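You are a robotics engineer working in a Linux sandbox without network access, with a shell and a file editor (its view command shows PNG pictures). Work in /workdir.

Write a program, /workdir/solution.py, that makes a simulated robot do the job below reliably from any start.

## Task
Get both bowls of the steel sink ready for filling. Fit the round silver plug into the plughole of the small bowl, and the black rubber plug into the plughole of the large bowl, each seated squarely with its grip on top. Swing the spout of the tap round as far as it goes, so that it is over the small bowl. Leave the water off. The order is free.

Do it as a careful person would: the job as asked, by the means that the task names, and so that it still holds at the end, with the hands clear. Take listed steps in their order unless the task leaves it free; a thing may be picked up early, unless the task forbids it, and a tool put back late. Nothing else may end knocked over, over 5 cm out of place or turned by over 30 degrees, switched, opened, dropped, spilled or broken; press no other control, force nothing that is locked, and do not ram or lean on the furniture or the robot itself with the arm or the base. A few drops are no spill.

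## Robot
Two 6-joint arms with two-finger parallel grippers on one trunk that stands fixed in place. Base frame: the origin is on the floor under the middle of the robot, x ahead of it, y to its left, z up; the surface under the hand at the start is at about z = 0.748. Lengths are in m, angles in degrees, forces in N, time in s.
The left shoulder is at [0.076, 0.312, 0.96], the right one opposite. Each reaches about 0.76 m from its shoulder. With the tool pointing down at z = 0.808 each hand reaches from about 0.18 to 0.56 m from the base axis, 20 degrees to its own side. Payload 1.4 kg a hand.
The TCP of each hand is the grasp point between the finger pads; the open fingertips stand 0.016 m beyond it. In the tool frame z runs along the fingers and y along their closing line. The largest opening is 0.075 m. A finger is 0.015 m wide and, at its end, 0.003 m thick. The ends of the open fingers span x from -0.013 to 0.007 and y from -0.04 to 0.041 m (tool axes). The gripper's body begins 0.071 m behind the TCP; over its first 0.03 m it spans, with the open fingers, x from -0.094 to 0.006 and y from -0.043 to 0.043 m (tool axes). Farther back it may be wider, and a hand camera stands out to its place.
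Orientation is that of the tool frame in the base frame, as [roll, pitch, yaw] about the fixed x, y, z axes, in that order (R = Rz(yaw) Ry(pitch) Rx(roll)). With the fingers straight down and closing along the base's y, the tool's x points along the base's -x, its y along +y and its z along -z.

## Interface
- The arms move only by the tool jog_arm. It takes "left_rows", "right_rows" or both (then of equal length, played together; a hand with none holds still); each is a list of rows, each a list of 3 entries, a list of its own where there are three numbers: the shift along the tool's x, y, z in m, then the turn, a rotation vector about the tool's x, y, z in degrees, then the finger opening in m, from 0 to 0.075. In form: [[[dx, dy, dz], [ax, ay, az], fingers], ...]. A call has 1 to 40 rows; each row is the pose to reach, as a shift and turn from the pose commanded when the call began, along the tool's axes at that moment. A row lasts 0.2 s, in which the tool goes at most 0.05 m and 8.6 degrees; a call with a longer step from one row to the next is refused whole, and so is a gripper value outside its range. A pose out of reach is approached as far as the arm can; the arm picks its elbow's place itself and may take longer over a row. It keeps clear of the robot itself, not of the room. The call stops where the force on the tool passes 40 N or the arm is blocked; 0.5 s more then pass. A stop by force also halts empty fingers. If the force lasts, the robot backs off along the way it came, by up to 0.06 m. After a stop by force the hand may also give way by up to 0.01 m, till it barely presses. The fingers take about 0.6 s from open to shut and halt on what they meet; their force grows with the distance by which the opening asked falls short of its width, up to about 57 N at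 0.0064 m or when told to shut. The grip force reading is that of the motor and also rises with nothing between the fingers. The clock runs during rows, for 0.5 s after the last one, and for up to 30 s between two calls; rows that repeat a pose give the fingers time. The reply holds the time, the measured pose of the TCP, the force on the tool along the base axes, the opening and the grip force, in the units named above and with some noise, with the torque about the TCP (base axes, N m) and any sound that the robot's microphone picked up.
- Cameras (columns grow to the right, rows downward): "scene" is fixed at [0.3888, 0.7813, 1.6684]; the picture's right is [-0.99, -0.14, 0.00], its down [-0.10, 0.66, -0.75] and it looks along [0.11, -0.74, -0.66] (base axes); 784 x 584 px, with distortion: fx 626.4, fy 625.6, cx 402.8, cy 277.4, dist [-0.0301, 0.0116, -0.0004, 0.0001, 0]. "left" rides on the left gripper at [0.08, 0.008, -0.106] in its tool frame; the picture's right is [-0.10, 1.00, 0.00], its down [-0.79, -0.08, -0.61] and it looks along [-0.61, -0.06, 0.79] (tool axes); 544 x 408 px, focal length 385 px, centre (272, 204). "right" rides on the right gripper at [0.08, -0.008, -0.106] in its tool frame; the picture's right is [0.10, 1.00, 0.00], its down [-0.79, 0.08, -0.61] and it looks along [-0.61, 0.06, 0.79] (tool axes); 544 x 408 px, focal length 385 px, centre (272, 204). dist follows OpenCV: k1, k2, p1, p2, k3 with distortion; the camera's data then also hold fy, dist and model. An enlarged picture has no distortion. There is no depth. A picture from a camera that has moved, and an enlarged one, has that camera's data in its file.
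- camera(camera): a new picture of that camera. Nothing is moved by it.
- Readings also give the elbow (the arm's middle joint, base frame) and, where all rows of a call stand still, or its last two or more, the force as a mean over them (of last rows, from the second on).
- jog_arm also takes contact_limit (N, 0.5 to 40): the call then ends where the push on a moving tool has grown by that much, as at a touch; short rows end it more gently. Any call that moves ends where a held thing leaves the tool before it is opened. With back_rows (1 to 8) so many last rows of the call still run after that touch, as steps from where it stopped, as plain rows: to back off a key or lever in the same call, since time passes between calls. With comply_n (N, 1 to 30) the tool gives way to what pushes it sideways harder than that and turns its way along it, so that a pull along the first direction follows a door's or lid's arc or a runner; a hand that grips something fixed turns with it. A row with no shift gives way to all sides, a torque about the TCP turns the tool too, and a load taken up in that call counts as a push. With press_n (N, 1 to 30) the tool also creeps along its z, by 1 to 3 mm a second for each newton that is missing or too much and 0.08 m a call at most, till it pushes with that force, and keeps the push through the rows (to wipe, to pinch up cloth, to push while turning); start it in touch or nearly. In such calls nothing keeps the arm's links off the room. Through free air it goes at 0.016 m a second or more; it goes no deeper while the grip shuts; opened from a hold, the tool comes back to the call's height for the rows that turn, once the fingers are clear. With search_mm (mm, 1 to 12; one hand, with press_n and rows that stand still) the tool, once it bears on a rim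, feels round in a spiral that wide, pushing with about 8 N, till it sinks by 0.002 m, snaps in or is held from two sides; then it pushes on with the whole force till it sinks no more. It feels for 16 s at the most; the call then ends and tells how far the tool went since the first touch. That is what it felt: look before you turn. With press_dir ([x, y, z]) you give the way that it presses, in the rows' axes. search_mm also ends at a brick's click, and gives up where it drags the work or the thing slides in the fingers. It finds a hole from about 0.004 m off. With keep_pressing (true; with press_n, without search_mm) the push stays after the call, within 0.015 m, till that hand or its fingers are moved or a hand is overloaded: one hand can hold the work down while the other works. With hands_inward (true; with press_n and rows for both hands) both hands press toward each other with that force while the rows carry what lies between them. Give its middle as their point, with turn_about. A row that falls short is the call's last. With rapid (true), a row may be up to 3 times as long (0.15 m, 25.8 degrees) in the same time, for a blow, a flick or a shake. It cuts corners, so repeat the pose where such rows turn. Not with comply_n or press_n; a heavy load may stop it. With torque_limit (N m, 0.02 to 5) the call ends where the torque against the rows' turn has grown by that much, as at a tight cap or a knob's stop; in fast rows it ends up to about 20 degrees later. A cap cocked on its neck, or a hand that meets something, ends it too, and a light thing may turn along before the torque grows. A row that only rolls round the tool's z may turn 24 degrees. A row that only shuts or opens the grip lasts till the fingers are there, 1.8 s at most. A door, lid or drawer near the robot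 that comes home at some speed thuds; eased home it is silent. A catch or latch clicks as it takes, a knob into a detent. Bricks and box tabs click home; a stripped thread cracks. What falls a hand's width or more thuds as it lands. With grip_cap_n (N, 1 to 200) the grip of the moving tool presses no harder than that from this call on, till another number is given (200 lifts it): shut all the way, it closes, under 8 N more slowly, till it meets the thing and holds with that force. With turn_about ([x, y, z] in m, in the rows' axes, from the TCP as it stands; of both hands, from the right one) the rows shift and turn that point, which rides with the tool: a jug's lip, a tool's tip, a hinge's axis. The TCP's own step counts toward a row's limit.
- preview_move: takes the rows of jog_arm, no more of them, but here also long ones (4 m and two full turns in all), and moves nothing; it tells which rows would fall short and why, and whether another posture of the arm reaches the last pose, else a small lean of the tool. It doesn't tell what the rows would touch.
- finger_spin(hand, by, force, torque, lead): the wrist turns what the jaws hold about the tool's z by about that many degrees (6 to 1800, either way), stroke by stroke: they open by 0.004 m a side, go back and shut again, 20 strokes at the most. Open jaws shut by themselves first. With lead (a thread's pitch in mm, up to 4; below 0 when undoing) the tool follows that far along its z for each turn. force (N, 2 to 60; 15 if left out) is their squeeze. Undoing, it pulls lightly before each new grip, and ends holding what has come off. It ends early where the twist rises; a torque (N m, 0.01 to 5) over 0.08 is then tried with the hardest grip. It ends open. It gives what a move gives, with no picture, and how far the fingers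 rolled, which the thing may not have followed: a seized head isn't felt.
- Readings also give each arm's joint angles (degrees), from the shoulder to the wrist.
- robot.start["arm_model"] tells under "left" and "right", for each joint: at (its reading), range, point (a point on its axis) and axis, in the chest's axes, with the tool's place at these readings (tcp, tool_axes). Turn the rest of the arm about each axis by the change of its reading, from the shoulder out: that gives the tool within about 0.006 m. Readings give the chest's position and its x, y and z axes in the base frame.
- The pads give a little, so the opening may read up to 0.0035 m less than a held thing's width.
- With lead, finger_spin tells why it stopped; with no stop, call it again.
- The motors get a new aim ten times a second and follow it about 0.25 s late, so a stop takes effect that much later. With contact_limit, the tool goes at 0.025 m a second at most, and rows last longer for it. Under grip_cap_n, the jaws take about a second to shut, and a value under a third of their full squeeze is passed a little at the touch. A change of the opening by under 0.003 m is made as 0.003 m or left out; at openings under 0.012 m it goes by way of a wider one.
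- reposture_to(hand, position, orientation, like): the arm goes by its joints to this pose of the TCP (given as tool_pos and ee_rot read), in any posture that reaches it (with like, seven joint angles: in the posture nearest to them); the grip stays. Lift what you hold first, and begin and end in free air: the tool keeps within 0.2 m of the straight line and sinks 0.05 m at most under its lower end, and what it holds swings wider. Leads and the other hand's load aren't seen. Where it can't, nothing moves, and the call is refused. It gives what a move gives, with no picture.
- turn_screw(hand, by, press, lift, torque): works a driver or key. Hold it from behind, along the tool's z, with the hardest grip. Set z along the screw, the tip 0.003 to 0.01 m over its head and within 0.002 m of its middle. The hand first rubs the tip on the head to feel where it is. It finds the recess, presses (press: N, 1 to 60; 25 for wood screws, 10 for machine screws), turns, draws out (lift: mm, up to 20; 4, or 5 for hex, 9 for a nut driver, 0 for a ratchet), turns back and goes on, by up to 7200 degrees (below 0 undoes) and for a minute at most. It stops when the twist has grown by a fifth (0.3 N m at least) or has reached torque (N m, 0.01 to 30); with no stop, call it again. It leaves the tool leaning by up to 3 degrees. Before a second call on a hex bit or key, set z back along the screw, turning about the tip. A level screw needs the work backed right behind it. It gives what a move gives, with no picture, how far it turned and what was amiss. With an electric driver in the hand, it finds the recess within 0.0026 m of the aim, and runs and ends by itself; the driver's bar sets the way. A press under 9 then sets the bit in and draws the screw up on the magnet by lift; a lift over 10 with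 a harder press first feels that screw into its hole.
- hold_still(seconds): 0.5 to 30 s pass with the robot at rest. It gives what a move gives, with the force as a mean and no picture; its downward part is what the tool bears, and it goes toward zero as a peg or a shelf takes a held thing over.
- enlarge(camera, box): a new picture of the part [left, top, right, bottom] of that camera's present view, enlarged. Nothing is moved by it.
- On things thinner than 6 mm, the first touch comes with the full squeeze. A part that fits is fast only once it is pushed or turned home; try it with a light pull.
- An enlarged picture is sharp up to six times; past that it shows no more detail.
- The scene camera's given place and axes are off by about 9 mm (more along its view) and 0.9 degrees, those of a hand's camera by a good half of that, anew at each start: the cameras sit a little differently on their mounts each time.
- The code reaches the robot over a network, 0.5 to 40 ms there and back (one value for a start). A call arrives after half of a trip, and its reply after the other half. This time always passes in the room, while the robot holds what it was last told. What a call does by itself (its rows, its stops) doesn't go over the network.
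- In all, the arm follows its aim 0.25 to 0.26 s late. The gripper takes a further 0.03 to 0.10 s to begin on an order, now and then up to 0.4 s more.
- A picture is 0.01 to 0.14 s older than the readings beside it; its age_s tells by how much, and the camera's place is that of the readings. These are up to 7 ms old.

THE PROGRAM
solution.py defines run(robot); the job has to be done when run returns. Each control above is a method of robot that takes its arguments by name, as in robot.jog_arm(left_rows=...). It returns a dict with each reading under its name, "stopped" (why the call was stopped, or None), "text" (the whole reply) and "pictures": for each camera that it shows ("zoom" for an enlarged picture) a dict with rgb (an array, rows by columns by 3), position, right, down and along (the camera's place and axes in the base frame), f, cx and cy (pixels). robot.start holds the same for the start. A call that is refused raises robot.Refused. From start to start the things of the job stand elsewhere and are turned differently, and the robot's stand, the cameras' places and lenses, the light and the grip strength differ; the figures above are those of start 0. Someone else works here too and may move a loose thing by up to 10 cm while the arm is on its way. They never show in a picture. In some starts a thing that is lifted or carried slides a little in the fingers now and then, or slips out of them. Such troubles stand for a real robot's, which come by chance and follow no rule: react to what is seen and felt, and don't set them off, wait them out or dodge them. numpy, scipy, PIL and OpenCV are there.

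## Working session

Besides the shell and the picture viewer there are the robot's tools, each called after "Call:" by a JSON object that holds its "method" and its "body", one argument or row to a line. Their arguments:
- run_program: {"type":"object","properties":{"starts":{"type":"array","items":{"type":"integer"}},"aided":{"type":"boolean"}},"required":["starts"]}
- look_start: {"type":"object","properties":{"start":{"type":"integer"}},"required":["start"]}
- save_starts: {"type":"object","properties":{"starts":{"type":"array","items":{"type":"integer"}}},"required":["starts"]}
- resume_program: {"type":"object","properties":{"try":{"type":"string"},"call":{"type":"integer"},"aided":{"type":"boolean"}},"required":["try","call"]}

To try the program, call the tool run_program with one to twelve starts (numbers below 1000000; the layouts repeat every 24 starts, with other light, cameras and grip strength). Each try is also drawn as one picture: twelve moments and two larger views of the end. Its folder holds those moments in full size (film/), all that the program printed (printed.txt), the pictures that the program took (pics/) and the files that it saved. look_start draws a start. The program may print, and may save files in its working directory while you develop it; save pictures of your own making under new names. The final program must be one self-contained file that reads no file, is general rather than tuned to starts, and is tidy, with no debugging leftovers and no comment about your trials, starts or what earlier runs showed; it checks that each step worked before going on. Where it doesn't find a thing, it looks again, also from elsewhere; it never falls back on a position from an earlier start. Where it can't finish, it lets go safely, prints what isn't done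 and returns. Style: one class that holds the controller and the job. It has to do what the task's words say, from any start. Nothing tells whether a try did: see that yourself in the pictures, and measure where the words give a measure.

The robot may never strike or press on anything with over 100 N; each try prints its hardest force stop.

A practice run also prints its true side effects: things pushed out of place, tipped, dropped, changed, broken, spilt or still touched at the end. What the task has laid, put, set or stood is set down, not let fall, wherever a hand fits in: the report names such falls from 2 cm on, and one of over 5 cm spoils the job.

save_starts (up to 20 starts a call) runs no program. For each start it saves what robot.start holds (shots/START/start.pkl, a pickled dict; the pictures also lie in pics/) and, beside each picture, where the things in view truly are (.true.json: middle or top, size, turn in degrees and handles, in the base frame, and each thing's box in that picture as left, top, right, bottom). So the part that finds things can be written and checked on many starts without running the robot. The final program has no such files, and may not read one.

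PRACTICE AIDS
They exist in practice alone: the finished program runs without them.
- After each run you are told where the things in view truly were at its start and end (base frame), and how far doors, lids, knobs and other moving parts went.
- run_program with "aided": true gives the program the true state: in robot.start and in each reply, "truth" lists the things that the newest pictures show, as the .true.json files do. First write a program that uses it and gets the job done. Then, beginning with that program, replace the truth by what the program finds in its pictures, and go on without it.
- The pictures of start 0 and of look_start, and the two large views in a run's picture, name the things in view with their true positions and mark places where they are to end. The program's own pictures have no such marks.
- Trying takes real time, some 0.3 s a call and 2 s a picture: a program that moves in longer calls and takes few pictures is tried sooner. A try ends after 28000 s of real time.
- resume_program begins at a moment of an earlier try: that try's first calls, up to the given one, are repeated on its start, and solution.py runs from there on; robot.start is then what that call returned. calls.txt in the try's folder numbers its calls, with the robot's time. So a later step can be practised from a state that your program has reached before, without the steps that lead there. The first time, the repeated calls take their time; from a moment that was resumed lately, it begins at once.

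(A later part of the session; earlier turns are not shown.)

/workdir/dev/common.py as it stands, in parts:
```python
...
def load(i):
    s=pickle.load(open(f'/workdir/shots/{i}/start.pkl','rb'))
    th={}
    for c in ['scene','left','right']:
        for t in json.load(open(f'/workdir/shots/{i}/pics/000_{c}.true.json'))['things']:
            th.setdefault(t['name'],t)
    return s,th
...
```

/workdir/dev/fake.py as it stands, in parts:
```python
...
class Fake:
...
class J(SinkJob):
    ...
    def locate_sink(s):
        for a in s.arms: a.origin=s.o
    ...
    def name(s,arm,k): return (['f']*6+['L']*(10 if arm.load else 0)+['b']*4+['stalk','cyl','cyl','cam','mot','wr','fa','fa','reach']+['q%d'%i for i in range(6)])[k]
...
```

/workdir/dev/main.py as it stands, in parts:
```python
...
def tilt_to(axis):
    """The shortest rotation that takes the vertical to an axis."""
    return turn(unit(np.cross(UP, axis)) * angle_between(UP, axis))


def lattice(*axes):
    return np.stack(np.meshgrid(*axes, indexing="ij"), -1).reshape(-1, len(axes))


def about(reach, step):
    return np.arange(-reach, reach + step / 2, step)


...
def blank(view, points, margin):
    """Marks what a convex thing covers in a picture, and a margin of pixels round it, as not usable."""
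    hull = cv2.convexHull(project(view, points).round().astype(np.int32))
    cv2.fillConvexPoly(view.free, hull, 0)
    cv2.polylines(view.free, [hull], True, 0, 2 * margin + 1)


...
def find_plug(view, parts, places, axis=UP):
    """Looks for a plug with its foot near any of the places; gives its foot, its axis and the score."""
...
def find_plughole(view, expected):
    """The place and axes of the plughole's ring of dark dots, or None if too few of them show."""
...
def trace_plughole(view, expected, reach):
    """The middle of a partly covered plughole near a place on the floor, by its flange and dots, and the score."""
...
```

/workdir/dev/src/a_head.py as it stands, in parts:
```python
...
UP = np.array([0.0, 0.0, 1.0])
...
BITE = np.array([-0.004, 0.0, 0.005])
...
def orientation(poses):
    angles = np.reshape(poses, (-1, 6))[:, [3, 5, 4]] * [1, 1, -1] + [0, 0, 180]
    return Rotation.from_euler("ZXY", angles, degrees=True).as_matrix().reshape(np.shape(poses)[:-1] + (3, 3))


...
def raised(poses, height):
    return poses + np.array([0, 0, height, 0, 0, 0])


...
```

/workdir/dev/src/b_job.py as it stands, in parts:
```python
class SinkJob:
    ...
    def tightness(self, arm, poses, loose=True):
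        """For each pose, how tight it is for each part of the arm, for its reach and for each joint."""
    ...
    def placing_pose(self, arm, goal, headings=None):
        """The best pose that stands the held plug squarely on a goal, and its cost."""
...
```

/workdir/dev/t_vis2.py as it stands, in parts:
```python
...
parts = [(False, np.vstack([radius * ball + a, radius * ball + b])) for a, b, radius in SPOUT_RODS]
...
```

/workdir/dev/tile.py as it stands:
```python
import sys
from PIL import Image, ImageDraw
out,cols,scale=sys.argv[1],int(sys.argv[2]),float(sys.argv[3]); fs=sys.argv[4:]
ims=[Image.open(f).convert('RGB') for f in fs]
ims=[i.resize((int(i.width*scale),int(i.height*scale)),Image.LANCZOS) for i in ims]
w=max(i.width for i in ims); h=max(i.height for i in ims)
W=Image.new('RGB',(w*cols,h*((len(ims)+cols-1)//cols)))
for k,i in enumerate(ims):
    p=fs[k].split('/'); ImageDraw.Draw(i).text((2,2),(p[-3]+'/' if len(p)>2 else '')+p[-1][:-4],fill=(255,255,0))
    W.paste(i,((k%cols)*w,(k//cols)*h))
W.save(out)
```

Call:
{"method": "run_program", "body": {
  "starts": [11,12,13,14,16,17]
}}

```text
start 11: the program ran to its end; ended at 302 s after 198 calls; force stops 0; side effects: none; picture: runs/013_start11/film.png
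truly, at the start (base frame, m): plug middle [0.503, 0.254, 0.919], turned -85.0 degrees; small bowl plughole top [0.605, 0.05, 0.748], turned -90.0 degrees; large bowl plug middle [0.764, -0.358, 0.776], turned 23.0 degrees; large bowl plughole top [0.635, -0.355, 0.748], turned -90.0 degrees; tap spout middle [0.714, -0.193, 1.017], turned to 50.0 degrees (shut 0.0, open 115.0); dish liquid bottle middle [0.33, -0.705, 0.852], turned -100.0 degrees; pot scraper middle [0.733, -0.234, 0.815], turned -90.0 degrees; garden spray bottle middle [0.146, -0.716, 0.918], turned -105.0 degrees
truly, at the end (base frame, m): plug middle [0.603, 0.052, 0.761], turned -116.0 degrees; small bowl plughole top [0.605, 0.05, 0.748], turned -90.0 degrees; large bowl plug middle [0.631, -0.351, 0.776], turned -13.0 degrees; large bowl plughole top [0.635, -0.355, 0.748], turned -90.0 degrees; tap spout middle [0.735, -0.044, 1.017], turned to 115.0 degrees (shut 0.0, open 115.0); dish liquid bottle middle [0.33, -0.705, 0.852], turned -100.0 degrees; garden spray bottle middle [0.146, -0.716, 0.918], turned -105.0 degrees
truly, parts that move: tap spout turns from 0 (shut) to 115 (open) degrees: 50 at the start, 50 to 115 on the way, 115 at the end; garden spray trigger turns from 0 (shut) to 20 (open) degrees: -0 at the start, -0 to -0 on the way, -0 at the end; mixer tap lever turns from 0 (shut) to 28 (open) degrees: -0 at the start, -0 to -0 on the way, -0 at the end
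Done.
END [(np.True_, '[-4.3,2.0,0.8]'), (np.True_, '[3.6,9.4,-1.2]')] True 140.0 pics 40 t 302.1

start 12: the program ran to its end; ended at 288 s after 179 calls; force stops 0; side effects: none; picture: runs/013_start12/film.png
truly, at the start (base frame, m): plug middle [0.499, 0.48, 0.919], turned -138.0 degrees; small bowl plughole top [0.605, 0.25, 0.748], turned -90.0 degrees; large bowl plug middle [0.69, -0.141, 0.776], turned 32.0 degrees; large bowl plughole top [0.635, -0.155, 0.748], turned -90.0 degrees; tap spout middle [0.714, 0.007, 1.017], turned to 50.0 degrees (shut 0.0, open 115.0); dish liquid bottle middle [0.33, -0.505, 0.852], turned -100.0 degrees; garden spray bottle middle [0.146, -0.516, 0.918], turned -105.0 degrees; garden spray trigger middle [0.115, -0.507, 1.018], turned to -0.0 degrees (shut 0.0, open 20.0); lemon cleaner bottle middle [0.293, -0.646, 0.893], turned -10.0 degrees; comb middle [0.015, -0.611, 0.798], turned -8.0 degrees; hair brush middle [0.05, -0.626, 0.778], turned -4.0 degrees
truly, at the end (base frame, m): plug middle [0.604, 0.251, 0.761], turned 167.0 degrees; small bowl plughole top [0.605, 0.25, 0.748], turned -90.0 degrees; large bowl plug middle [0.634, -0.153, 0.776], turned 24.0 degrees; large bowl plughole top [0.635, -0.155, 0.748], turned -90.0 degrees; tap spout middle [0.735, 0.156, 1.017], turned to 115.0 degrees (shut 0.0, open 115.0); garden spray trigger middle [0.115, -0.507, 1.018], turned to -0.0 degrees (shut 0.0, open 20.0); garden spray bottle middle [0.146, -0.516, 0.918], turned -105.0 degrees; dish liquid bottle middle [0.33, -0.505, 0.852], turned -100.0 degrees; lemon cleaner bottle middle [0.293, -0.646, 0.893], turned -10.0 degrees; comb middle [0.015, -0.611, 0.798],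 turned -8.0 degrees; hair brush middle [0.05, -0.626, 0.778], turned -4.0 degrees
truly, parts that move: tap spout turns from 0 (shut) to 115 (open) degrees: 50 at the start, 50 to 115 on the way, 115 at the end; garden spray trigger turns from 0 (shut) to 20 (open) degrees: -0 at the start, -0 to -0 on the way, -0 at the end; mixer tap lever turns from 0 (shut) to 28 (open) degrees: -0 at the start, -0 to -0 on the way, -0 at the end
Done.
END [(np.True_, '[-1.4,-0.1,-2.8]'), (np.True_, '[1.4,4.2,-11.3]')] True 140.0 pics 38 t 287.9

start 13: the program ran to its end; ended at 887 s after 698 calls; force stops 0; side effects: none; picture: runs/013_start13/film.png
truly, at the start (base frame, m): plug middle [0.6, 0.32, 0.919], turned 163.0 degrees; small bowl plughole top [0.605, 0.1, 0.748], turned -90.0 degrees; large bowl plug middle [0.717, -0.352, 0.776], turned 108.0 degrees; large bowl plughole top [0.635, -0.305, 0.748], turned -90.0 degrees; tap spout middle [0.714, -0.143, 1.017], turned to 50.0 degrees (shut 0.0, open 115.0); dish liquid bottle middle [0.33, -0.655, 0.852], turned -100.0 degrees; garden spray bottle middle [0.146, -0.666, 0.918], turned -105.0 degrees; pot scraper middle [0.733, -0.184, 0.815], turned -90.0 degrees
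truly, at the end (base frame, m): plug middle [0.603, 0.04, 0.761], turned 123.0 degrees; small bowl plughole top [0.605, 0.1, 0.748], turned -90.0 degrees; large bowl plug middle [0.634, -0.305, 0.776], turned 142.0 degrees; large bowl plughole top [0.635, -0.305, 0.748], turned -90.0 degrees; tap spout middle [0.735, 0.006, 1.017], turned to 115.0 degrees (shut 0.0, open 115.0); garden spray bottle middle [0.146, -0.666, 0.918], turned -105.0 degrees; dish liquid bottle middle [0.33, -0.655, 0.852], turned -100.0 degrees
truly, parts that move: tap spout turns from 0 (shut) to 115 (open) degrees: 50 at the start, 50 to 115 on the way, 115 at the end; mixer tap lever turns from 0 (shut) to 28 (open) degrees: -0 at the start, -0 to -0 on the way, -0 at the end
silver plug: it is not between the fingers
Not done: the silver plug is not in its plughole
END [(np.False_, '[-0.4,-63.7,2.4]'), (np.True_, '[2.8,1.1,-7.3]')] True 141.0 pics 139 t 887.5

start 14: the program ran to its end; ended at 282 s after 187 calls; force stops 0; side effects: none; picture: runs/013_start14/film.png
truly, at the start (base frame, m): plug middle [0.438, 0.533, 0.919], turned 31.0 degrees; small bowl plughole top [0.555, 0.15, 0.748], turned -90.0 degrees; large bowl plug middle [0.576, -0.24, 0.776], turned -47.0 degrees; large bowl plughole top [0.585, -0.255, 0.748], turned -90.0 degrees; tap spout middle [0.664, -0.093, 1.017], turned to 50.0 degrees (shut 0.0, open 115.0); pot scraper middle [0.683, -0.134, 0.815], turned -90.0 degrees; dish liquid bottle middle [0.28, -0.605, 0.852], turned -100.0 degrees; mixer tap lever middle [0.787, -0.044, 1.009], turned to -0.0 degrees (shut 0.0, open 28.0)
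truly, at the end (base frame, m): plug middle [0.552, 0.15, 0.761], turned -30.0 degrees; small bowl plughole top [0.555, 0.15, 0.748], turned -90.0 degrees; large bowl plug middle [0.585, -0.253, 0.776], turned -49.0 degrees; large bowl plughole top [0.585, -0.255, 0.748], turned -90.0 degrees; tap spout middle [0.685, 0.056, 1.017], turned to 115.0 degrees (shut 0.0, open 115.0); garden spray trigger middle [0.065, -0.607, 1.018], turned to -0.0 degrees (shut 0.0, open 20.0); dish liquid bottle middle [0.28, -0.605, 0.852], turned -100.0 degrees; garden spray bottle middle [0.096, -0.616, 0.918], turned -105.0 degrees; lemon cleaner bottle middle [0.243, -0.746, 0.893], turned -10.0 degrees; lemon cleaner trigger middle [0.238, -0.774, 0.968], turned to -0.0 degrees (shut 0.0, open 20.0)
truly, parts that move: tap spout turns from 0 (shut) to 115 (open) degrees: 50 at the start, 50 to 115 on the way, 115 at the end; mixer tap lever turns from 0 (shut) to 28 (open) degrees: -0 at the start, -0 to -0 on the way, -0 at the end; garden spray trigger turns from 0 (shut) to 20 (open) degrees: -0 at the start, -0 to -0 on the way, -0 at the end; lemon cleaner trigger turns from 0 (shut) to 20 (open) degrees: -0 at the start, -0 to -0 on the way, -0 at the end
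Done.
END [(np.True_, '[-3.0,-3.4,-3.4]'), (np.True_, '[2.2,-0.3,-5.5]')] True 140.0 pics 40 t 282.0

start 16: the program ran to its end; ended at 338 s after 249 calls; force stops 0; side effects: none; picture: runs/013_start16/film.png
truly, at the start (base frame, m): plug middle [0.474, 0.393, 0.919], turned 23.0 degrees; small bowl plughole top [0.555, 0.1, 0.748], turned -90.0 degrees; large bowl plug middle [0.607, -0.304, 0.776], turned -104.0 degrees; large bowl plughole top [0.585, -0.305, 0.748], turned -90.0 degrees; tap spout middle [0.664, -0.143, 1.017], turned to 50.0 degrees (shut 0.0, open 115.0); pot scraper middle [0.683, -0.184, 0.815], turned -90.0 degrees; mixer tap lever middle [0.787, -0.094, 1.009], turned to -0.0 degrees (shut 0.0, open 28.0); dish liquid bottle middle [0.28, -0.655, 0.852], turned -100.0 degrees
truly, at the end (base frame, m): plug middle [0.556, 0.101, 0.761], turned -69.0 degrees; small bowl plughole top [0.555, 0.1, 0.748], turned -90.0 degrees; large bowl plug middle [0.583, -0.304, 0.776], turned -106.0 degrees; large bowl plughole top [0.585, -0.305, 0.748], turned -90.0 degrees; tap spout middle [0.685, 0.006, 1.017], turned to 115.0 degrees (shut 0.0, open 115.0); dish liquid bottle middle [0.28, -0.655, 0.852], turned -100.0 degrees; garden spray trigger middle [0.065, -0.657, 1.018], turned to -0.0 degrees (shut 0.0, open 20.0); garden spray bottle middle [0.096, -0.666, 0.918], turned -105.0 degrees; lemon cleaner bottle middle [0.243, -0.796, 0.893], turned -10.0 degrees
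truly, parts that move: tap spout turns from 0 (shut) to 115 (open) degrees: 50 at the start, 50 to 115 on the way, 115 at the end; mixer tap lever turns from 0 (shut) to 28 (open) degrees: -0 at the start, -0 to -0 on the way, -0 at the end; garden spray trigger turns from 0 (shut) to 20 (open) degrees: -0 at the start, -0 to -0 on the way, -0 at the end
silver plug: the left hand has no clear way
Done.
END [(np.True_, '[-0.8,3.1,0.2]'), (np.True_, '[-1.5,1.5,-7.4]')] True 137.0 pics 56 t 338.4

start 17: the program ran to its end; ended at 284 s after 201 calls; force stops 0; side effects: none; picture: runs/013_start17/film.png
truly, at the start (base frame, m): plug middle [0.502, 0.316, 0.919], turned 12.0 degrees; small bowl plughole top [0.555, 0.0, 0.748], turned -90.0 degrees; large bowl plug middle [0.637, -0.363, 0.776], turned 2.0 degrees; large bowl plughole top [0.585, -0.405, 0.748], turned -90.0 degrees; tap spout middle [0.664, -0.243, 1.017], turned to 50.0 degrees (shut 0.0, open 115.0); dish liquid bottle middle [0.28, -0.755, 0.852], turned -100.0 degrees; garden spray bottle middle [0.096, -0.766, 0.918], turned -105.0 degrees
truly, at the end (base frame, m): plug middle [0.551, 0.002, 0.761], turned -33.0 degrees; small bowl plughole top [0.555, 0.0, 0.748], turned -90.0 degrees; large bowl plug middle [0.586, -0.406, 0.776], turned -18.0 degrees; large bowl plughole top [0.585, -0.405, 0.748], turned -90.0 degrees; tap spout middle [0.685, -0.094, 1.017], turned to 115.0 degrees (shut 0.0, open 115.0); dish liquid bottle middle [0.28, -0.755, 0.852], turned -100.0 degrees
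truly, parts that move: tap spout turns from 0 (shut) to 115 (open) degrees: 50 at the start, 50 to 115 on the way, 115 at the end; mixer tap lever turns from 0 (shut) to 28 (open) degrees: -0 at the start, -0 to -0 on the way, -0 at the end
Done.
END [(np.True_, '[-6.6,2.9,3.1]'), (np.True_, '[0.9,2.2,0.7]')] True 141.0 pics 43 t 283.6
```

```bash
cd /workdir/runs/013_start13; grep -v jog debug.txt | grep -v origin | cut -c1-140 | sed -n 1,170p
```

```text
   align [77.3,2.6,-108.2] 0.94
   align [72.2,-11.8,-96.4] 0.92
   align [137.3,-278.4,965.4] 0.85
locate_spout
   #1 spout 205.0 0.54
park left
  travel left [-384.2,684.9,302.0][20.0,25.0,0.0]
park right
  travel right [-384.2,-75.1,302.0][-20.0,25.0,0.0]
   #2 plug [-27.3,398.0,0.8] tilt [0.1,-2.3] score 0.51
   #3 plug [82.0,-48.9,9.2] tilt [1.1,-0.5] score 0.90
take_bearings black plug
  travel right [-142.1,-0.8,245.0][-0.8,16.3,0.0]
sight_plughole black plug
   #4 hole ('[-25.2,0.7,-4.9]', '[-0.5,1.3,1.0]')
park left
park right
  travel right [-364.9,-75.7,304.1][-20.0,25.0,0.0]
take_bearings silver plug
  travel left [-178.0,425.8,245.0][-18.3,16.6,0.0]
sight_plughole silver plug
   #5 hole ('[-14.6,1.2,4.0]', '[0.1,-1.3,1.7]')
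park left
  travel left [-363.3,687.8,301.0][20.0,25.0,0.0]
park right
fit_plug silver plug
pick_up silver plug
locate_plug silver plug
  travel left [-166.5,417.2,245.0][-20.0,14.7,0.0]
sight_plug silver plug  0.16
   #6 plug [-46.6,405.6,17.7] tilt [-5.1,3.9] score 0.45
park left
  travel left [-363.3,687.8,301.0][20.0,25.0,0.0]
   #7 plug [-24.1,407.5,5.7] tilt [9.0,-3.0] score 0.55
  travel left [-162.6,428.4,245.0][-18.8,14.5,0.0]
sight_plug silver plug  0.16
   #8 plug [-40.2,405.3,-1.5] tilt [5.1,1.1] score 0.34
  travel left [-166.6,422.0,245.0][-19.6,14.2,0.0]
sight_plug silver plug  0.16
   #9 plug [-32.9,411.5,-7.9] tilt [0.8,-4.6] score 0.36
  travel left [-210.7,645.6,293.0][4.4,14.0,0.0]
sight_plug silver plug  0.16
   #10 plug [-33.1,631.7,152.5] tilt [3.9,0.2] score 0.68
  travel left [-46.6,631.1,222.3][2.5,28.4,0.0]
sight_plug silver plug  0.13
   #11 plug [-31.3,625.8,156.6] tilt [2.8,-0.1] score 0.74
  travel left [-37.2,625.6,207.1][1.9,28.0,0.0]
  settle left [-37.2,625.6,182.1][1.9,28.0,0.0]
sight_plug silver plug  0.02
   #12 plug [-30.3,625.3,157.6] tilt [1.8,-0.1] score 0.72
  rise left 0.02
sight_load silver plug
   #13 plug [-32.7,626.2,172.6] tilt [2.3,0.0] score 0.73
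   load [6.3,0.2,24.8] [29.8,0.1] True
stand_on silver plug 
  travel left [-35.3,344.3,44.6][-41.2,29.8,0.1]
sight_load silver plug
   #14 plug [-31.8,340.0,16.4] tilt [-0.5,-0.0] score 0.76
   load [5.9,0.1,24.9] [28.9,-0.4] True
  settle left [-35.1,344.5,36.7][-41.2,28.9,-0.4]
press_down left [-35.1,344.5,24.7][-41.2,28.9,-0.4]
sight_load silver plug
   #15 plug [-28.3,339.6,4.2] tilt [-3.3,4.1] score 0.58
   load [7.8,0.1,24.7] [24.1,0.5] True
let_go silver plug
  rise left 0.008
sight_plug silver plug  0.02
   #16 plug [-28.6,338.2,3.2] tilt [1.5,-1.3] score 0.72
  rise left 0.035
fit_plug silver plug
pick_up silver plug
  travel left [-35.7,345.4,73.1][-46.1,33.4,0.0]
sight_plug silver plug  0.13
   #17 plug [-27.4,340.9,2.4] tilt [1.3,-3.3] score 0.63
  travel left [-31.6,345.2,52.5][-46.1,32.0,0.0]
  settle left [-31.6,345.2,27.5][-46.1,32.0,0.0]
sight_plug silver plug  0.02
   #18 plug [-27.3,340.0,1.7] tilt [1.2,-1.2] score 0.69
  rise left 0.02
sight_load silver plug
   #19 plug [-26.8,341.1,18.5] tilt [1.0,-0.2] score 0.77
   load [5.8,-0.1,25.4] [32.3,0.2] True
stand_on silver plug 
  travel left [-36.0,346.3,44.5][-46.2,32.3,0.2]
sight_load silver plug
   #20 plug [-32.1,341.2,17.7] tilt [0.9,-0.5] score 0.77
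   load [6.0,-0.1,25.2] [32.7,0.2] True
  settle left [-35.9,346.2,36.4][-46.2,32.7,0.2]
press_down left [-35.9,346.2,24.4][-46.2,32.7,0.2]
sight_load silver plug
   #21 plug [-31.0,339.9,2.4] tilt [0.6,-0.5] score 0.76
   load [6.4,-0.1,24.8] [33.7,0.2] True
let_go silver plug
  rise left 0.008
sight_plug silver plug  0.02
   #22 plug [-31.5,340.2,2.7] tilt [1.3,-0.9] score 0.76
  rise left 0.035
fit_plug silver plug
pick_up silver plug
  travel left [-35.6,345.8,73.0][-44.0,33.0,0.0]
sight_plug silver plug  0.13
   #23 plug [-32.3,339.5,2.6] tilt [3.3,-1.3] score 0.60
  travel left [-36.4,343.8,52.9][-46.4,30.0,0.0]
  settle left [-36.4,343.8,27.9][-46.4,30.0,0.0]
sight_plug silver plug  0.02
   #24 plug [-32.8,339.9,2.1] tilt [1.7,-1.8] score 0.69
  rise left 0.02
sight_load silver plug
   #25 plug [-34.5,339.9,17.0] tilt [1.6,-1.4] score 0.80
   load [7.3,0.1,23.8] [31.4,-0.1] True
stand_on silver plug 
  travel left [-34.2,344.4,44.1][-46.2,31.4,-0.1]
sight_load silver plug
   #26 plug [-30.8,339.6,19.5] tilt [0.3,0.0] score 0.79
   load [7.1,-0.0,24.0] [31.1,0.1] True
  settle left [-34.4,344.6,36.3][-46.2,31.1,0.1]
press_down left [-34.4,344.6,24.3][-46.2,31.1,0.1]
sight_load silver plug
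   #27 plug [-32.6,341.0,2.4] tilt [1.4,-1.2] score 0.74
   load [7.8,-0.1,23.5] [32.8,0.1] True
let_go silver plug
  rise left 0.008
sight_plug silver plug  0.02
   #28 plug [-32.5,341.3,3.2] tilt [1.7,-1.4] score 0.73
  rise left 0.035
fit_plug silver plug
pick_up silver plug
  travel left [-39.9,349.1,73.2][-46.4,32.1,0.0]
sight_plug silver plug  0.13
   #29 plug [-32.3,342.6,1.8] tilt [3.6,-1.8] score 0.59
  travel left [-36.4,346.9,52.2][-46.1,30.0,0.0]
  settle left [-36.4,346.9,27.2][-46.1,30.0,0.0]
sight_plug silver plug  0.02
   #30 plug [-31.9,341.7,2.7] tilt [1.3,-1.3] score 0.71
  rise left 0.02
sight_load silver plug
   #31 plug [-33.9,345.3,19.0] tilt [1.7,-1.7] score 0.77
   load [6.9,0.1,24.2] [31.8,-0.2] True
stand_on silver plug 
  travel left [-34.8,345.0,44.2][-46.2,31.8,-0.2]
sight_load silver plug
   #32 plug [-32.6,340.9,18.8] tilt [0.1,0.2] score 0.79
   load [6.5,0.1,24.7] [31.4,-0.1] True
  settle left [-35.0,345.2,36.5][-46.2,31.4,-0.1]
press_down left [-35.0,345.2,24.5][-46.2,31.4,-0.1]
sight_load silver plug
   #33 plug [-30.5,339.6,2.7] tilt [0.7,-0.6] score 0.79
   load [7.1,-0.0,24.3] [32.8,-0.0] True
let_go silver plug
  rise left 0.008
sight_plug silver plug  0.02
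   #34 plug [-30.8,340.7,3.2] tilt [1.5,-1.7] score 0.73
  rise left 0.035
fit_plug silver plug
pick_up silver plug
  travel left [-35.2,346.0,73.5][-43.7,33.0,0.0]
sight_plug silver plug  0.13
   #35 plug [-31.3,339.0,2.4] tilt [2.0,-0.8] score 0.65
  travel left [-35.5,343.3,52.5][-46.4,32.0,0.0]
  settle left [-35.5,343.3,27.5][-46.4,32.0,0.0]
sight_plug silver plug  0.02
   #36 plug [-30.5,340.1,1.5] tilt [1.3,-0.7] score 0.76
  rise left 0.02
sight_load silver plug
   #37 plug [-34.4,341.4,15.9] tilt [1.8,-1.5] score 0.75
   load [7.3,0.0,24.0] [33.2,-0.0] True
stand_on silver plug 
  travel left [-34.8,345.0,44.1][-46.2,33.2,-0.0]
sight_load silver plug
   #38 plug [-31.5,339.8,19.3] tilt [0.4,0.2] score 0.79
```

View /workdir/runs/013_start13/film.png

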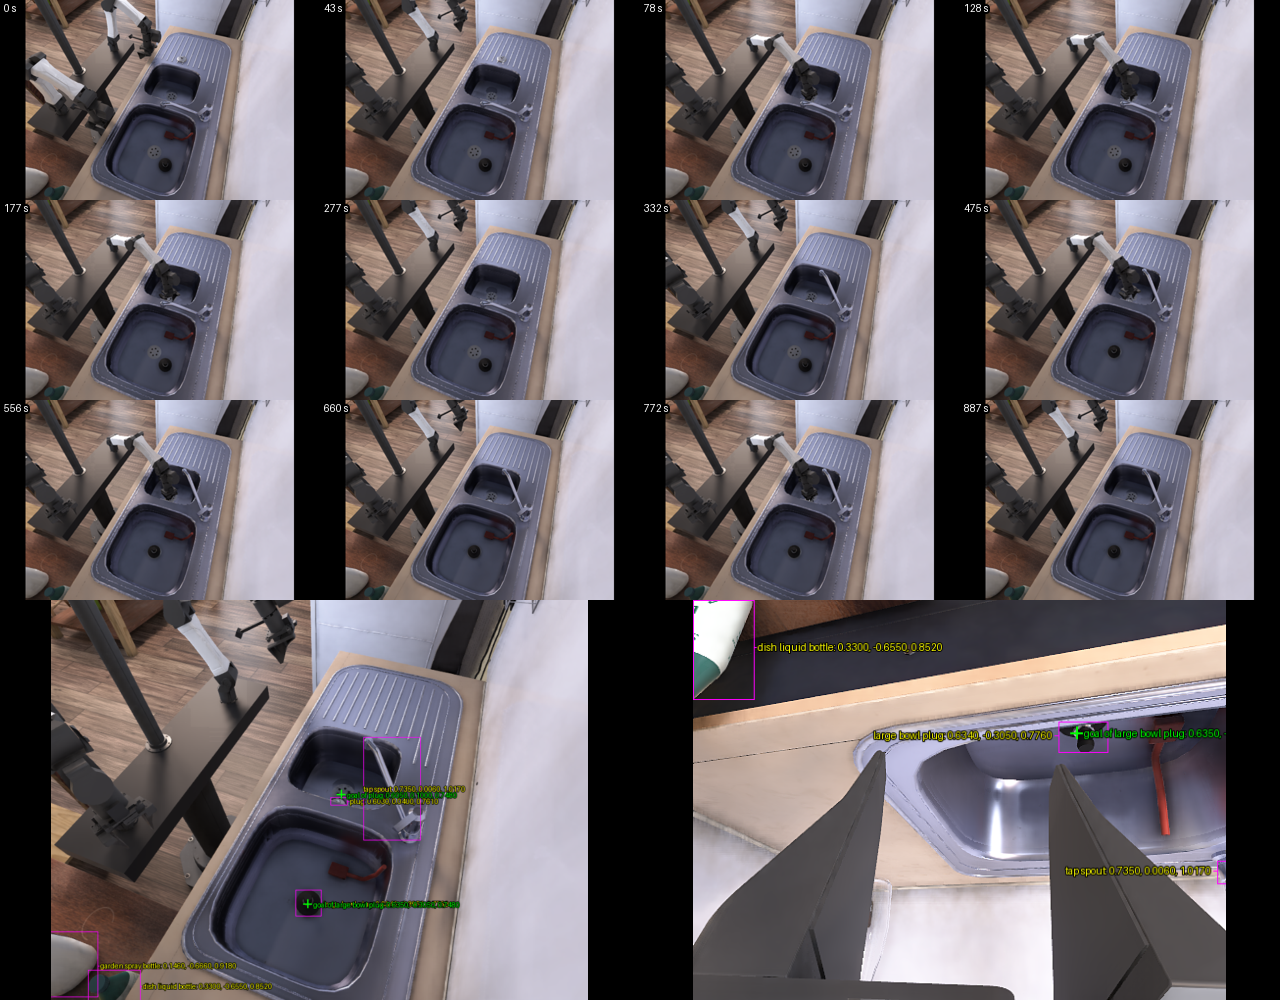

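```bash
cd /workdir/dev; cat > t_lean.py <<'EOF'
import sys; sys.argv=sys.argv[:1]
from fake import *
seen=set()
for i in range(24):
    st,th=load(i); r=Fake(st); j=J(r); r.job=j; j.o=np.array(th['large bowl plughole']['top']); j.note=[]; j.tr=0
    key=tuple(j.o[:2].round(2))
    if key in seen: continue
    seen.add(key); j.locate_sink()
    for sp in (205,140):
        j.spout=sp; p=j.plugs[0]; out=[]
        for lean in range(0,50,4):
            R=orientation(np.array([0,0,0,0,lean,0.]))
            p.arm.load=(BITE-p.knob@R, UP@R)
            g,c=j.placing_pose(p.arm,p.hole); T=j.tightness(p.arm,raised(g,.005)); T[6:16]=0; T[:6]=0
            out.append(f'{T.max():.2f}{j.name(p.arm,T.argmax())[:2]}')
        print(i,key[0],key[1],sp,*out)
EOF
python t_lean.py
```

```text
0 0.58 -0.3 205 2.25re 1.78re 1.31re 0.67re 0.08ca 0.15ca 0.35ca 0.53ca 0.70ca 0.84ca 0.97ca 1.07ca 1.16ca
0 0.58 -0.3 140 2.25re 1.78re 1.31re 0.81re 0.80ca 0.68ca 0.35ca 0.53ca 0.70ca 0.84ca 0.97ca 1.07ca 1.16ca
3 0.64 -0.3 205 4.18re 3.71re 3.24re 2.60re 1.88re 1.15re 0.53re 0.55ca 0.71ca 0.86ca 0.98ca 1.09ca 1.17ca
3 0.64 -0.3 140 4.18re 3.71re 3.24re 2.60re 1.88re 1.15re 0.53re 0.55ca 0.71ca 0.86ca 0.98ca 1.09ca 1.17ca
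4 0.64 -0.26 205 3.54re 3.07re 2.61re 1.97re 1.24re 0.59re 0.36ca 0.54ca 0.71ca 0.85ca 0.98ca 1.08ca 1.17ca
4 0.64 -0.26 140 3.54re 3.07re 2.61re 1.97re 1.24re 0.70re 0.36ca 0.54ca 0.71ca 0.85ca 0.98ca 1.08ca 1.17ca
5 0.58 -0.36 205 3.10re 2.63re 2.16re 1.52re 0.80re 0.15ca 0.35ca 0.53ca 0.70ca 0.84ca 0.97ca 1.07ca 1.16ca
5 0.58 -0.36 140 3.10re 2.63re 2.16re 1.52re 0.81re 0.67ca 0.35ca 0.53ca 0.70ca 0.84ca 0.97ca 1.07ca 1.16ca
6 0.58 -0.26 205 1.56re 1.09re 0.62re 0.04ca 0.08ca 0.15ca 0.35ca 0.53ca 0.70ca 0.84ca 0.97ca 1.07ca 1.16ca
6 0.58 -0.26 140 1.56re 1.09re 0.62re 0.42mo 0.80ca 0.67ca 0.35ca 0.53ca 0.70ca 0.84ca 0.97ca 1.07ca 1.16ca
8 0.58 -0.4 205 4.11re 3.63re 3.17re 2.53re 1.80re 1.08re 0.37re 0.54ca 0.70ca 0.85ca 0.97ca 1.08ca 1.16ca
8 0.58 -0.4 140 4.11re 3.63re 3.17re 2.53re 1.80re 1.08re 0.37re 0.54ca 0.70ca 0.85ca 0.97ca 1.08ca 1.16ca
9 0.58 -0.2 205 1.05re 0.58re 0.11re 0.05ca 0.10ca 0.15ca 0.35ca 0.53ca 0.70ca 0.84ca 0.97ca 1.08ca 1.16ca
9 0.58 -0.2 140 1.05re 0.58re 0.19wr 0.36mo 0.79ca 0.66ca 0.35ca 0.53ca 0.70ca 0.84ca 0.97ca 1.08ca 1.16ca
11 0.64 -0.36 205 4.97re 4.50re 4.03re 3.39re 2.67re 1.94re 1.22re 0.56re 0.71ca 0.85ca 0.98ca 1.08ca 1.17ca
11 0.64 -0.36 140 4.97re 4.50re 4.03re 3.39re 2.67re 1.94re 1.22re 0.56re 0.71ca 0.85ca 0.98ca 1.08ca 1.17ca
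12 0.64 -0.16 205 2.80re 2.33re 1.86re 1.22re 0.54re 0.17ca 0.36ca 0.55ca 0.71ca 0.84ca 0.97ca 1.08ca 1.16ca
12 0.64 -0.16 140 2.80re 2.33re 1.86re 1.22re 0.72re 0.20ca 0.36ca 0.55ca 0.71ca 0.84ca 0.97ca 1.08ca 1.16ca
```

```bash
cd /workdir/runs; grep -h -E "flange \[" 013_*/debug.txt; grep -v jog 013_start16/debug.txt | grep -v origin | cut -c1-140 | sed -n 20,130p
```

```text
   #12 flange [0.3,1.0,0.2] z 1.3 score 0.40
   #15 flange [-0.2,-0.7,0.3] z -0.5 score 0.35
   #28 flange [1.1,-5.4,0.3] z -2.1 score 0.33
   #33 flange [0.7,-1.4,0.3] z -3.3 score 0.27
   #36 flange [1.6,-3.3,-0.2] z -3.2 score 0.35
   #17 flange [-0.5,1.3,1.0] z -0.3 score 0.39
   #20 flange [0.3,-0.2,1.3] z -1.4 score 0.40
   #34 flange [0.1,-0.7,-0.1] z 5.5 score 0.35
   #57 flange [1.9,-0.5,0.6] z -2.3 score 0.36
   #13 flange [0.6,1.4,1.6] z -0.3 score 0.46
   #16 flange [0.4,1.0,1.8] z -1.8 score 0.45
   #28 flange [2.2,-3.2,-1.3] z 3.3 score 0.33
   #33 flange [0.2,-2.9,-0.0] z 1.8 score 0.34
   #36 flange [0.0,-2.2,0.2] z 1.8 score 0.31
   #13 flange [3.3,-2.4,1.1] z -2.7 score 0.42
   #16 flange [-2.4,1.2,2.5] z -1.3 score 0.30
   #29 flange [-3.1,1.2,1.5] z 0.7 score 0.42
   #39 flange [-3.6,-0.5,-0.1] z 1.9 score 0.30
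   #44 flange [0.1,-6.2,-0.5] z 0.8 score 0.35
   #47 flange [0.1,-1.2,0.2] z -0.7 score 0.27
   #50 flange [-1.0,-1.3,1.9] z -1.2 score 0.28
   #13 flange [1.9,-0.9,1.3] z -1.4 score 0.41
   #16 flange [1.8,-0.0,-0.8] z -0.7 score 0.38
   #19 flange [-0.6,0.1,0.1] z 0.4 score 0.33
   #24 flange [-2.1,-0.8,2.3] z -2.6 score 0.38
   #36 flange [-0.8,-4.6,-0.7] z 0.8 score 0.36
   #39 flange [0.6,0.8,-0.9] z 0.1 score 0.36
park left
park right
  travel right [-323.3,-73.9,302.0][-20.0,25.0,0.0]
take_bearings silver plug
  travel left [-152.7,416.8,245.0][-21.2,11.0,0.0]
sight_plughole silver plug
   #6 hole ('[8.6,-0.7,6.2]', '[-0.0,-1.2,-0.1]')
park left
  travel left [-314.5,688.4,298.5][20.0,25.0,0.0]
park right
fit_plug silver plug
pick_up silver plug
locate_plug silver plug
  travel left [-204.9,687.4,294.4][10.3,12.9,0.0]
sight_plug silver plug  0.16
   #7 plug [-106.8,703.9,151.0] tilt [0.0,0.0] score 0.69
  travel left [-113.3,702.4,222.4][12.9,14.1,0.0]
sight_plug silver plug  0.13
   #8 plug [-108.2,702.0,153.7] tilt [0.0,-0.7] score 0.82
  travel left [-113.3,700.9,205.4][12.7,16.0,0.0]
  settle left [-113.3,700.9,180.4][12.7,16.0,0.0]
sight_plug silver plug  0.02
   #9 plug [-107.9,701.9,153.8] tilt [-0.3,-0.1] score 0.74
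  rise left 0.02
sight_load silver plug
   #10 plug [-109.3,702.1,170.4] tilt [-0.1,-0.0] score 0.72
   load [0.8,0.1,25.8] [15.4,-0.1] True
stand_on silver plug 
  travel left [-35.1,408.2,45.1][-32.4,15.4,-0.1]
sight_load silver plug
   #11 plug [-31.7,403.7,16.4] tilt [-0.3,0.4] score 0.78
   load [-0.4,-0.0,26.9] [14.3,0.1] True
  settle left [-35.9,408.8,38.0][-32.4,14.3,0.1]
press_down left [-35.9,408.8,26.0][-32.4,14.3,0.1]
sight_load silver plug
   #12 plug [-32.5,404.7,-2.7] tilt [-1.2,0.7] score 0.76
   load [-1.1,-0.1,27.0] [12.7,0.1] True
sight_flange silver plug 
   #13 flange [3.3,-2.4,1.1] z -2.7 score 0.42
  rise left 0.02
  travel left [-34.3,409.0,46.1][-32.4,12.7,0.1]
sight_load silver plug
   #14 plug [-28.0,406.6,18.8] tilt [-0.8,0.4] score 0.78
   load [-1.2,-0.1,26.9] [11.6,-0.0] True
  settle left [-34.0,408.9,38.1][-32.4,11.6,-0.0]
press_down left [-34.0,408.9,26.1][-32.4,11.6,-0.0]
sight_load silver plug
   #15 plug [-27.1,405.8,-1.3] tilt [-0.7,0.3] score 0.75
   load [-1.8,-0.1,27.2] [11.0,0.0] True
sight_flange silver plug 
   #16 flange [-2.4,1.2,2.5] z -1.3 score 0.30
  rise left 0.02
look_past silver plug
  travel left [-31.7,479.7,111.1][-18.9,14.6,0.0]
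sight_plughole silver plug
sight_load silver plug
   #17 plug [-28.7,478.9,83.3] tilt [-2.2,1.2] score 0.87
   load [-0.9,-0.1,26.7] [11.4,0.6] True
   #18 hole None
  travel left [-101.9,359.5,105.7][-36.6,9.9,0.6]
sight_plughole silver plug
sight_load silver plug
   #19 plug [-99.0,356.7,76.0] tilt [0.7,-0.7] score 0.86
   load [-1.3,-0.1,27.0] [10.6,0.4] True
   #20 hole None
  travel left [-35.6,408.0,46.3][-32.4,10.6,0.4]
!! travel the left hand has no clear way
!! stand_on the left hand has no clear way
!! fit_plug the left hand has no clear way
fit_plug silver plug
stand_on silver plug 
  travel left [-36.2,470.5,46.3][-5.8,10.6,0.4]
sight_load silver plug
   #21 plug [-25.6,466.3,1.3] tilt [2.2,3.3] score 0.53
   load [-6.5,-3.4,41.3] [11.7,3.8] True
  settle left [-44.6,472.3,51.2][-5.8,11.7,3.8]
press_down left [-44.6,472.3,39.2][-5.8,11.7,3.8]
sight_load silver plug
   #22 plug [-29.0,469.9,-11.0] tilt [-1.7,0.1] score 0.52
   load [-7.0,-3.9,39.5] [10.3,3.5] True
let_go silver plug
  rise left 0.008
sight_plug silver plug  0.02
   #23 plug [-37.8,474.4,-1.2] tilt [3.3,-1.7] score 0.73
  rise left 0.035
fit_plug silver plug
pick_up silver plug
  travel left [-27.0,452.9,75.0][36.0,22.2,0.0]
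sight_plug silver plug  0.13
   #24 plug [-36.8,473.6,-1.0] tilt [-0.8,0.8] score 0.77
  travel left [-41.4,470.4,50.1][34.4,22.0,0.0]
  settle left [-41.4,470.4,25.1][34.4,22.0,0.0]
sight_plug silver plug  0.02
   #25 plug [-38.7,475.5,-0.0] tilt [1.5,1.7] score 0.71
  rise left 0.02
sight_load silver plug
   #26 plug [-35.8,474.6,16.2] tilt [-0.3,0.2] score 0.70
   load [1.3,-0.1,26.4] [21.4,0.4] True
stand_on silver plug 
  travel left [-36.7,410.0,45.1][-37.5,21.4,0.4]
sight_load silver plug
   #27 plug [-30.1,404.8,16.2] tilt [-0.5,0.5] score 0.76
   load [0.7,-0.2,27.1] [20.5,0.5] True
  settle left [-37.1,410.3,37.6][-37.5,20.5,0.5]
press_down left [-37.1,410.3,25.6][-37.5,20.5,0.5]
sight_load silver plug
   #28 plug [-31.7,406.8,0.7] tilt [1.1,-0.8] score 0.84
   load [2.1,-0.1,25.4] [21.9,0.6] True
sight_flange silver plug 
   #29 flange [-3.1,1.2,1.5] z 0.7 score 0.42
let_go silver plug
```

```bash
cd /workdir/runs; python ../dev/tile.py /tmp/t.png 3 1 013_start16/dbg_0{13,16,20,21,22,23,39,44,47}.jpg; cat ../dev/views.py; cat ../dev/t_fl2.py
```

```text
import pickle,glob,re,cv2,numpy as np
from types import SimpleNamespace
def lv(path):
    d=pickle.load(open(path,'rb')); rgb=cv2.imdecode(d.pop('rgb'),-1); d['free']=cv2.imdecode(d['free'],-1)
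    return SimpleNamespace(**d,log=np.log(rgb.astype(np.float32)+10),slopes={},rgb=rgb)
def draw(M,v,pts,text=''):
    im=(255*(v.rgb/255)**.75).astype(np.uint8); im[v.free==0]=im[v.free==0]*.8+[0,0,40]
    for u in (M.project(v,pts) if len(pts) else []):
        if np.abs(u).max()<2000: cv2.circle(im,tuple(np.round(u).astype(int).tolist()),1,(0,255,0),-1)
    cv2.putText(im,text,(4,im.shape[0]-8),0,.6,(255,255,0),2); return im
def sheet(ims,cols,path,scale=1):
    ims=[cv2.resize(i,None,fx=scale,fy=scale,interpolation=cv2.INTER_AREA) for i in ims]
    while len(ims)%cols: ims.append(np.zeros_like(ims[0]))
    cv2.imwrite(path,np.vstack([np.hstack(ims[i:i+cols]) for i in range(0,len(ims),cols)])[...,::-1])
import main as M; from main import *; from views import *
import sys,time
FLANGE=0.0394
def trace_plughole(view, expected):
    pieces = [along_path(ring(FLANGE, 0)[::-1], 0.002, True)]
    pieces += [along_path(ring(DOT_RADIUS, 0)[::-1] + dot, 0.002, True) for dot in ring(DOT_CIRCLE, 0, 12)[1::2]]
    points, tangents = joined(pieces)
    outline = points, tangents, np.linalg.norm(points, axis=1) < 0.03
    places = expected + lattice(about(0.018, 0.0015), about(0.018, 0.0015), about(0.012, 0.003))
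    size = pixels_per_mm(view, expected)
    sc=outline_scores(view, size, outline, places)
    place = places[sc.argmax()]
    x, score = fit_outline(view, lambda x: outline, lambda x, p: p + place + x, np.full(3, 0.01),
                           np.array([1.5, 1.5, 1, 1, 0.7, 0.7, 0.5]) * size)
    other=sc[np.linalg.norm((places-place)[:,:2],axis=1)>0.008].max()
    return place + x, score, sc.max(),other, points
truth={4:[(-3,-1),(-1,6)],5:[(-1,-1),(-1,-2)],6:[(-2,0),(1,-4)],7:[(-1,3),(1,-3)],8:[(1,4),(0,1)],9:[(-2,0),(-1,-3)],10:[(-2,1),(-1,-3)],11:[(-2,3),(-4,2)]}
ims=[]
for s in truth:
    d=f'../runs/012_start{s}'; txt=open(d+'/debug.txt').read()
    for m in re.finditer(r'^set_down (\w+).*?^let_go.*?#(\d+) plug',txt,re.S|re.M):
        ns=[int(n) for n in re.findall(r'#(\d+) plug',m.group(0))]; k=int(m.group(1)=='black'); hole=[SMALL_BOWL,LARGE_BOWL][k][0]
        vs=[lv(f'{d}/view_{n:03d}.pkl') for n in ns]
        if np.linalg.norm(vs[0].foot-hole)>.05: continue
        out=[]
        for v in vs[0],vs[-2],vs[-1]:
            for dark,cl in v.parts: blank(v,cl@tilt_to(v.axis).T+v.foot,3)
            t=time.time(); c,sc,s0,oth,pts=trace_plughole(v,hole)
            out.append(f'h{(v.foot-c)[2]*1e3:4.0f} {sc:.2f}/{s0:.2f}/{oth:.2f} off {((vs[-1].foot-c)[:2]*1e3).round(1)}')
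            ims.append(draw(M,v,pts+c,f'{s} {sc:.2f}')[:220])
        print(s,k,truth[s][k],'now',((vs[-1].foot-hole)[:2]*1e3).round(1),'|',' | '.join(out))
sheet(ims[:36],6,'t.png',.6)
```

View /tmp/t.png

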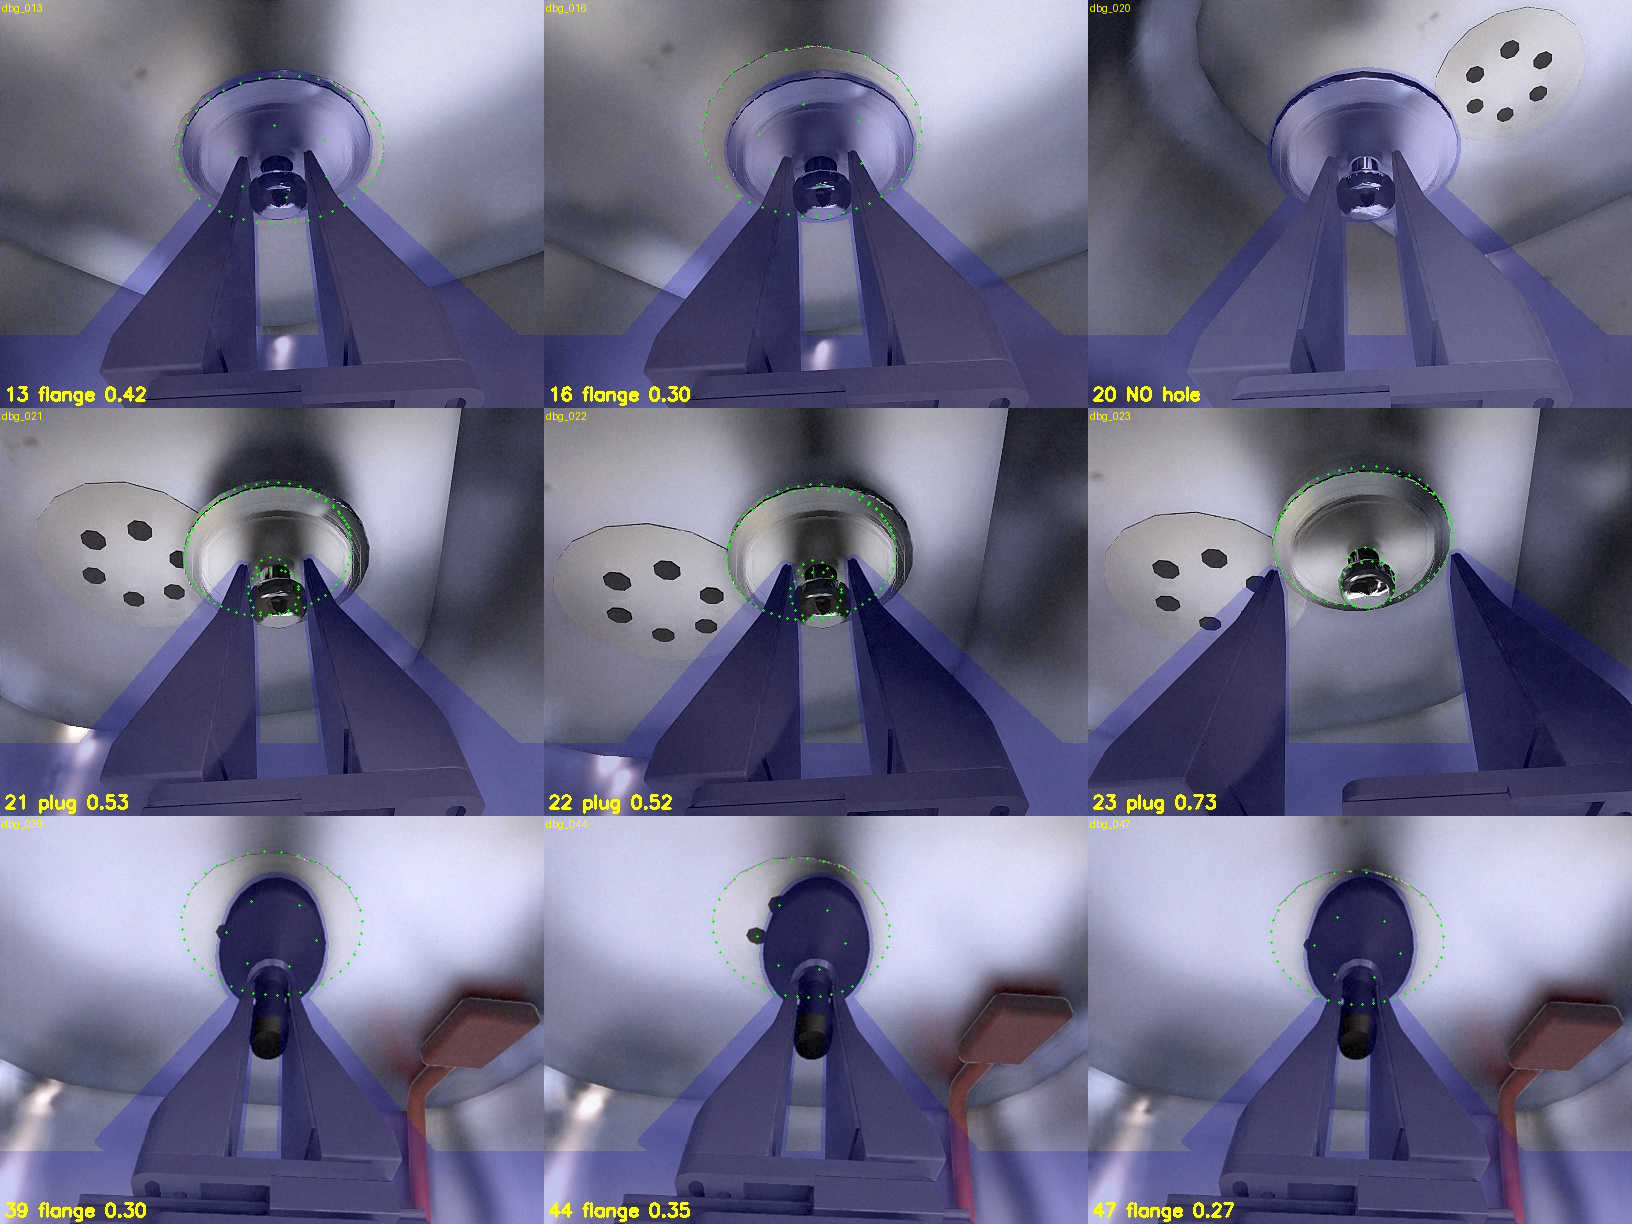

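```bash
cd /workdir/dev; cat > t_a.py <<'EOF'
import main as M; from main import *; from views import *
v=lv('../runs/013_start16/view_020.pkl')
import scipy.optimize as so
_ls=M.least_squares
def ls(*a,**k):
    r=_ls(*a,**k); print(np.abs(r.fun).max().round(2), r.x.round(3)); return r
M.least_squares=ls
print(find_plughole(v,v.expected), v.origin)
v=lv('../runs/013_start16/view_021.pkl')
print(v.foot,v.score)
R=orientation(np.array([0,0,0,-5.8,10.6,0.4])); prior=np.array([-36.2,470.5,46.3])/1e3+R@(np.array([-1.3,-0.1,27])/1e3)
for reach in (0,0.003,0.009,0.021):
    f,a,s=find_plug(v,v.parts,prior+lattice(*[about(reach,.003)]*3)); print(reach,(f*1e3).round(1),np.degrees(a[:2]).round(1),round(s,2))
# false flange scores
for run,ns in (('013_start13',[15,21,27,33,39,45,51]),('013_start16',[22])):
  for n in ns:
    try: v=lv(f'../runs/{run}/view_{n:03d}.pkl'); blank(v,v.parts[0][1]@tilt_to(v.axis).T+v.foot,3)
    except Exception as e: print(n,e); continue
    c,s=trace_plughole(v,v.foot,.018); print(run,n,((c-v.foot)*1e3).round(1),round(s,2))
EOF
python t_a.py
```

```text
None [-0.17199856  0.41636278  0.18951979]
[-0.02563834  0.46626723  0.00131192] 0.5259420164963536
0 [-33.6 470.6  15.2] [2.3 0.7] 0.73
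0.003 [-33.5 470.6  15.1] [2.2 0.7] 0.73
0.009 [-33.6 470.6  15.2] [2.4 0.7] 0.73
0.021 [-25.6 466.3   1.3] [2.2 3. ] 0.54
013_start13 15 [ 0.3 -1.6  0.1] 0.13
013_start13 21 [2.6 4.7 0.1] 0.13
013_start13 27 [ 2.7 -1.1 -0.2] 0.1
013_start13 33 [ 1.8 -2.6  0.1] 0.16
013_start13 39 [ 3.3 -3.   0.1] 0.12
013_start13 45 [ 2.5 -2.8  0. ] 0.16
013_start13 51 [-4.  0.  2.] 0.24
013_start16 22 [-0.3  0.7  2. ] 0.38
```

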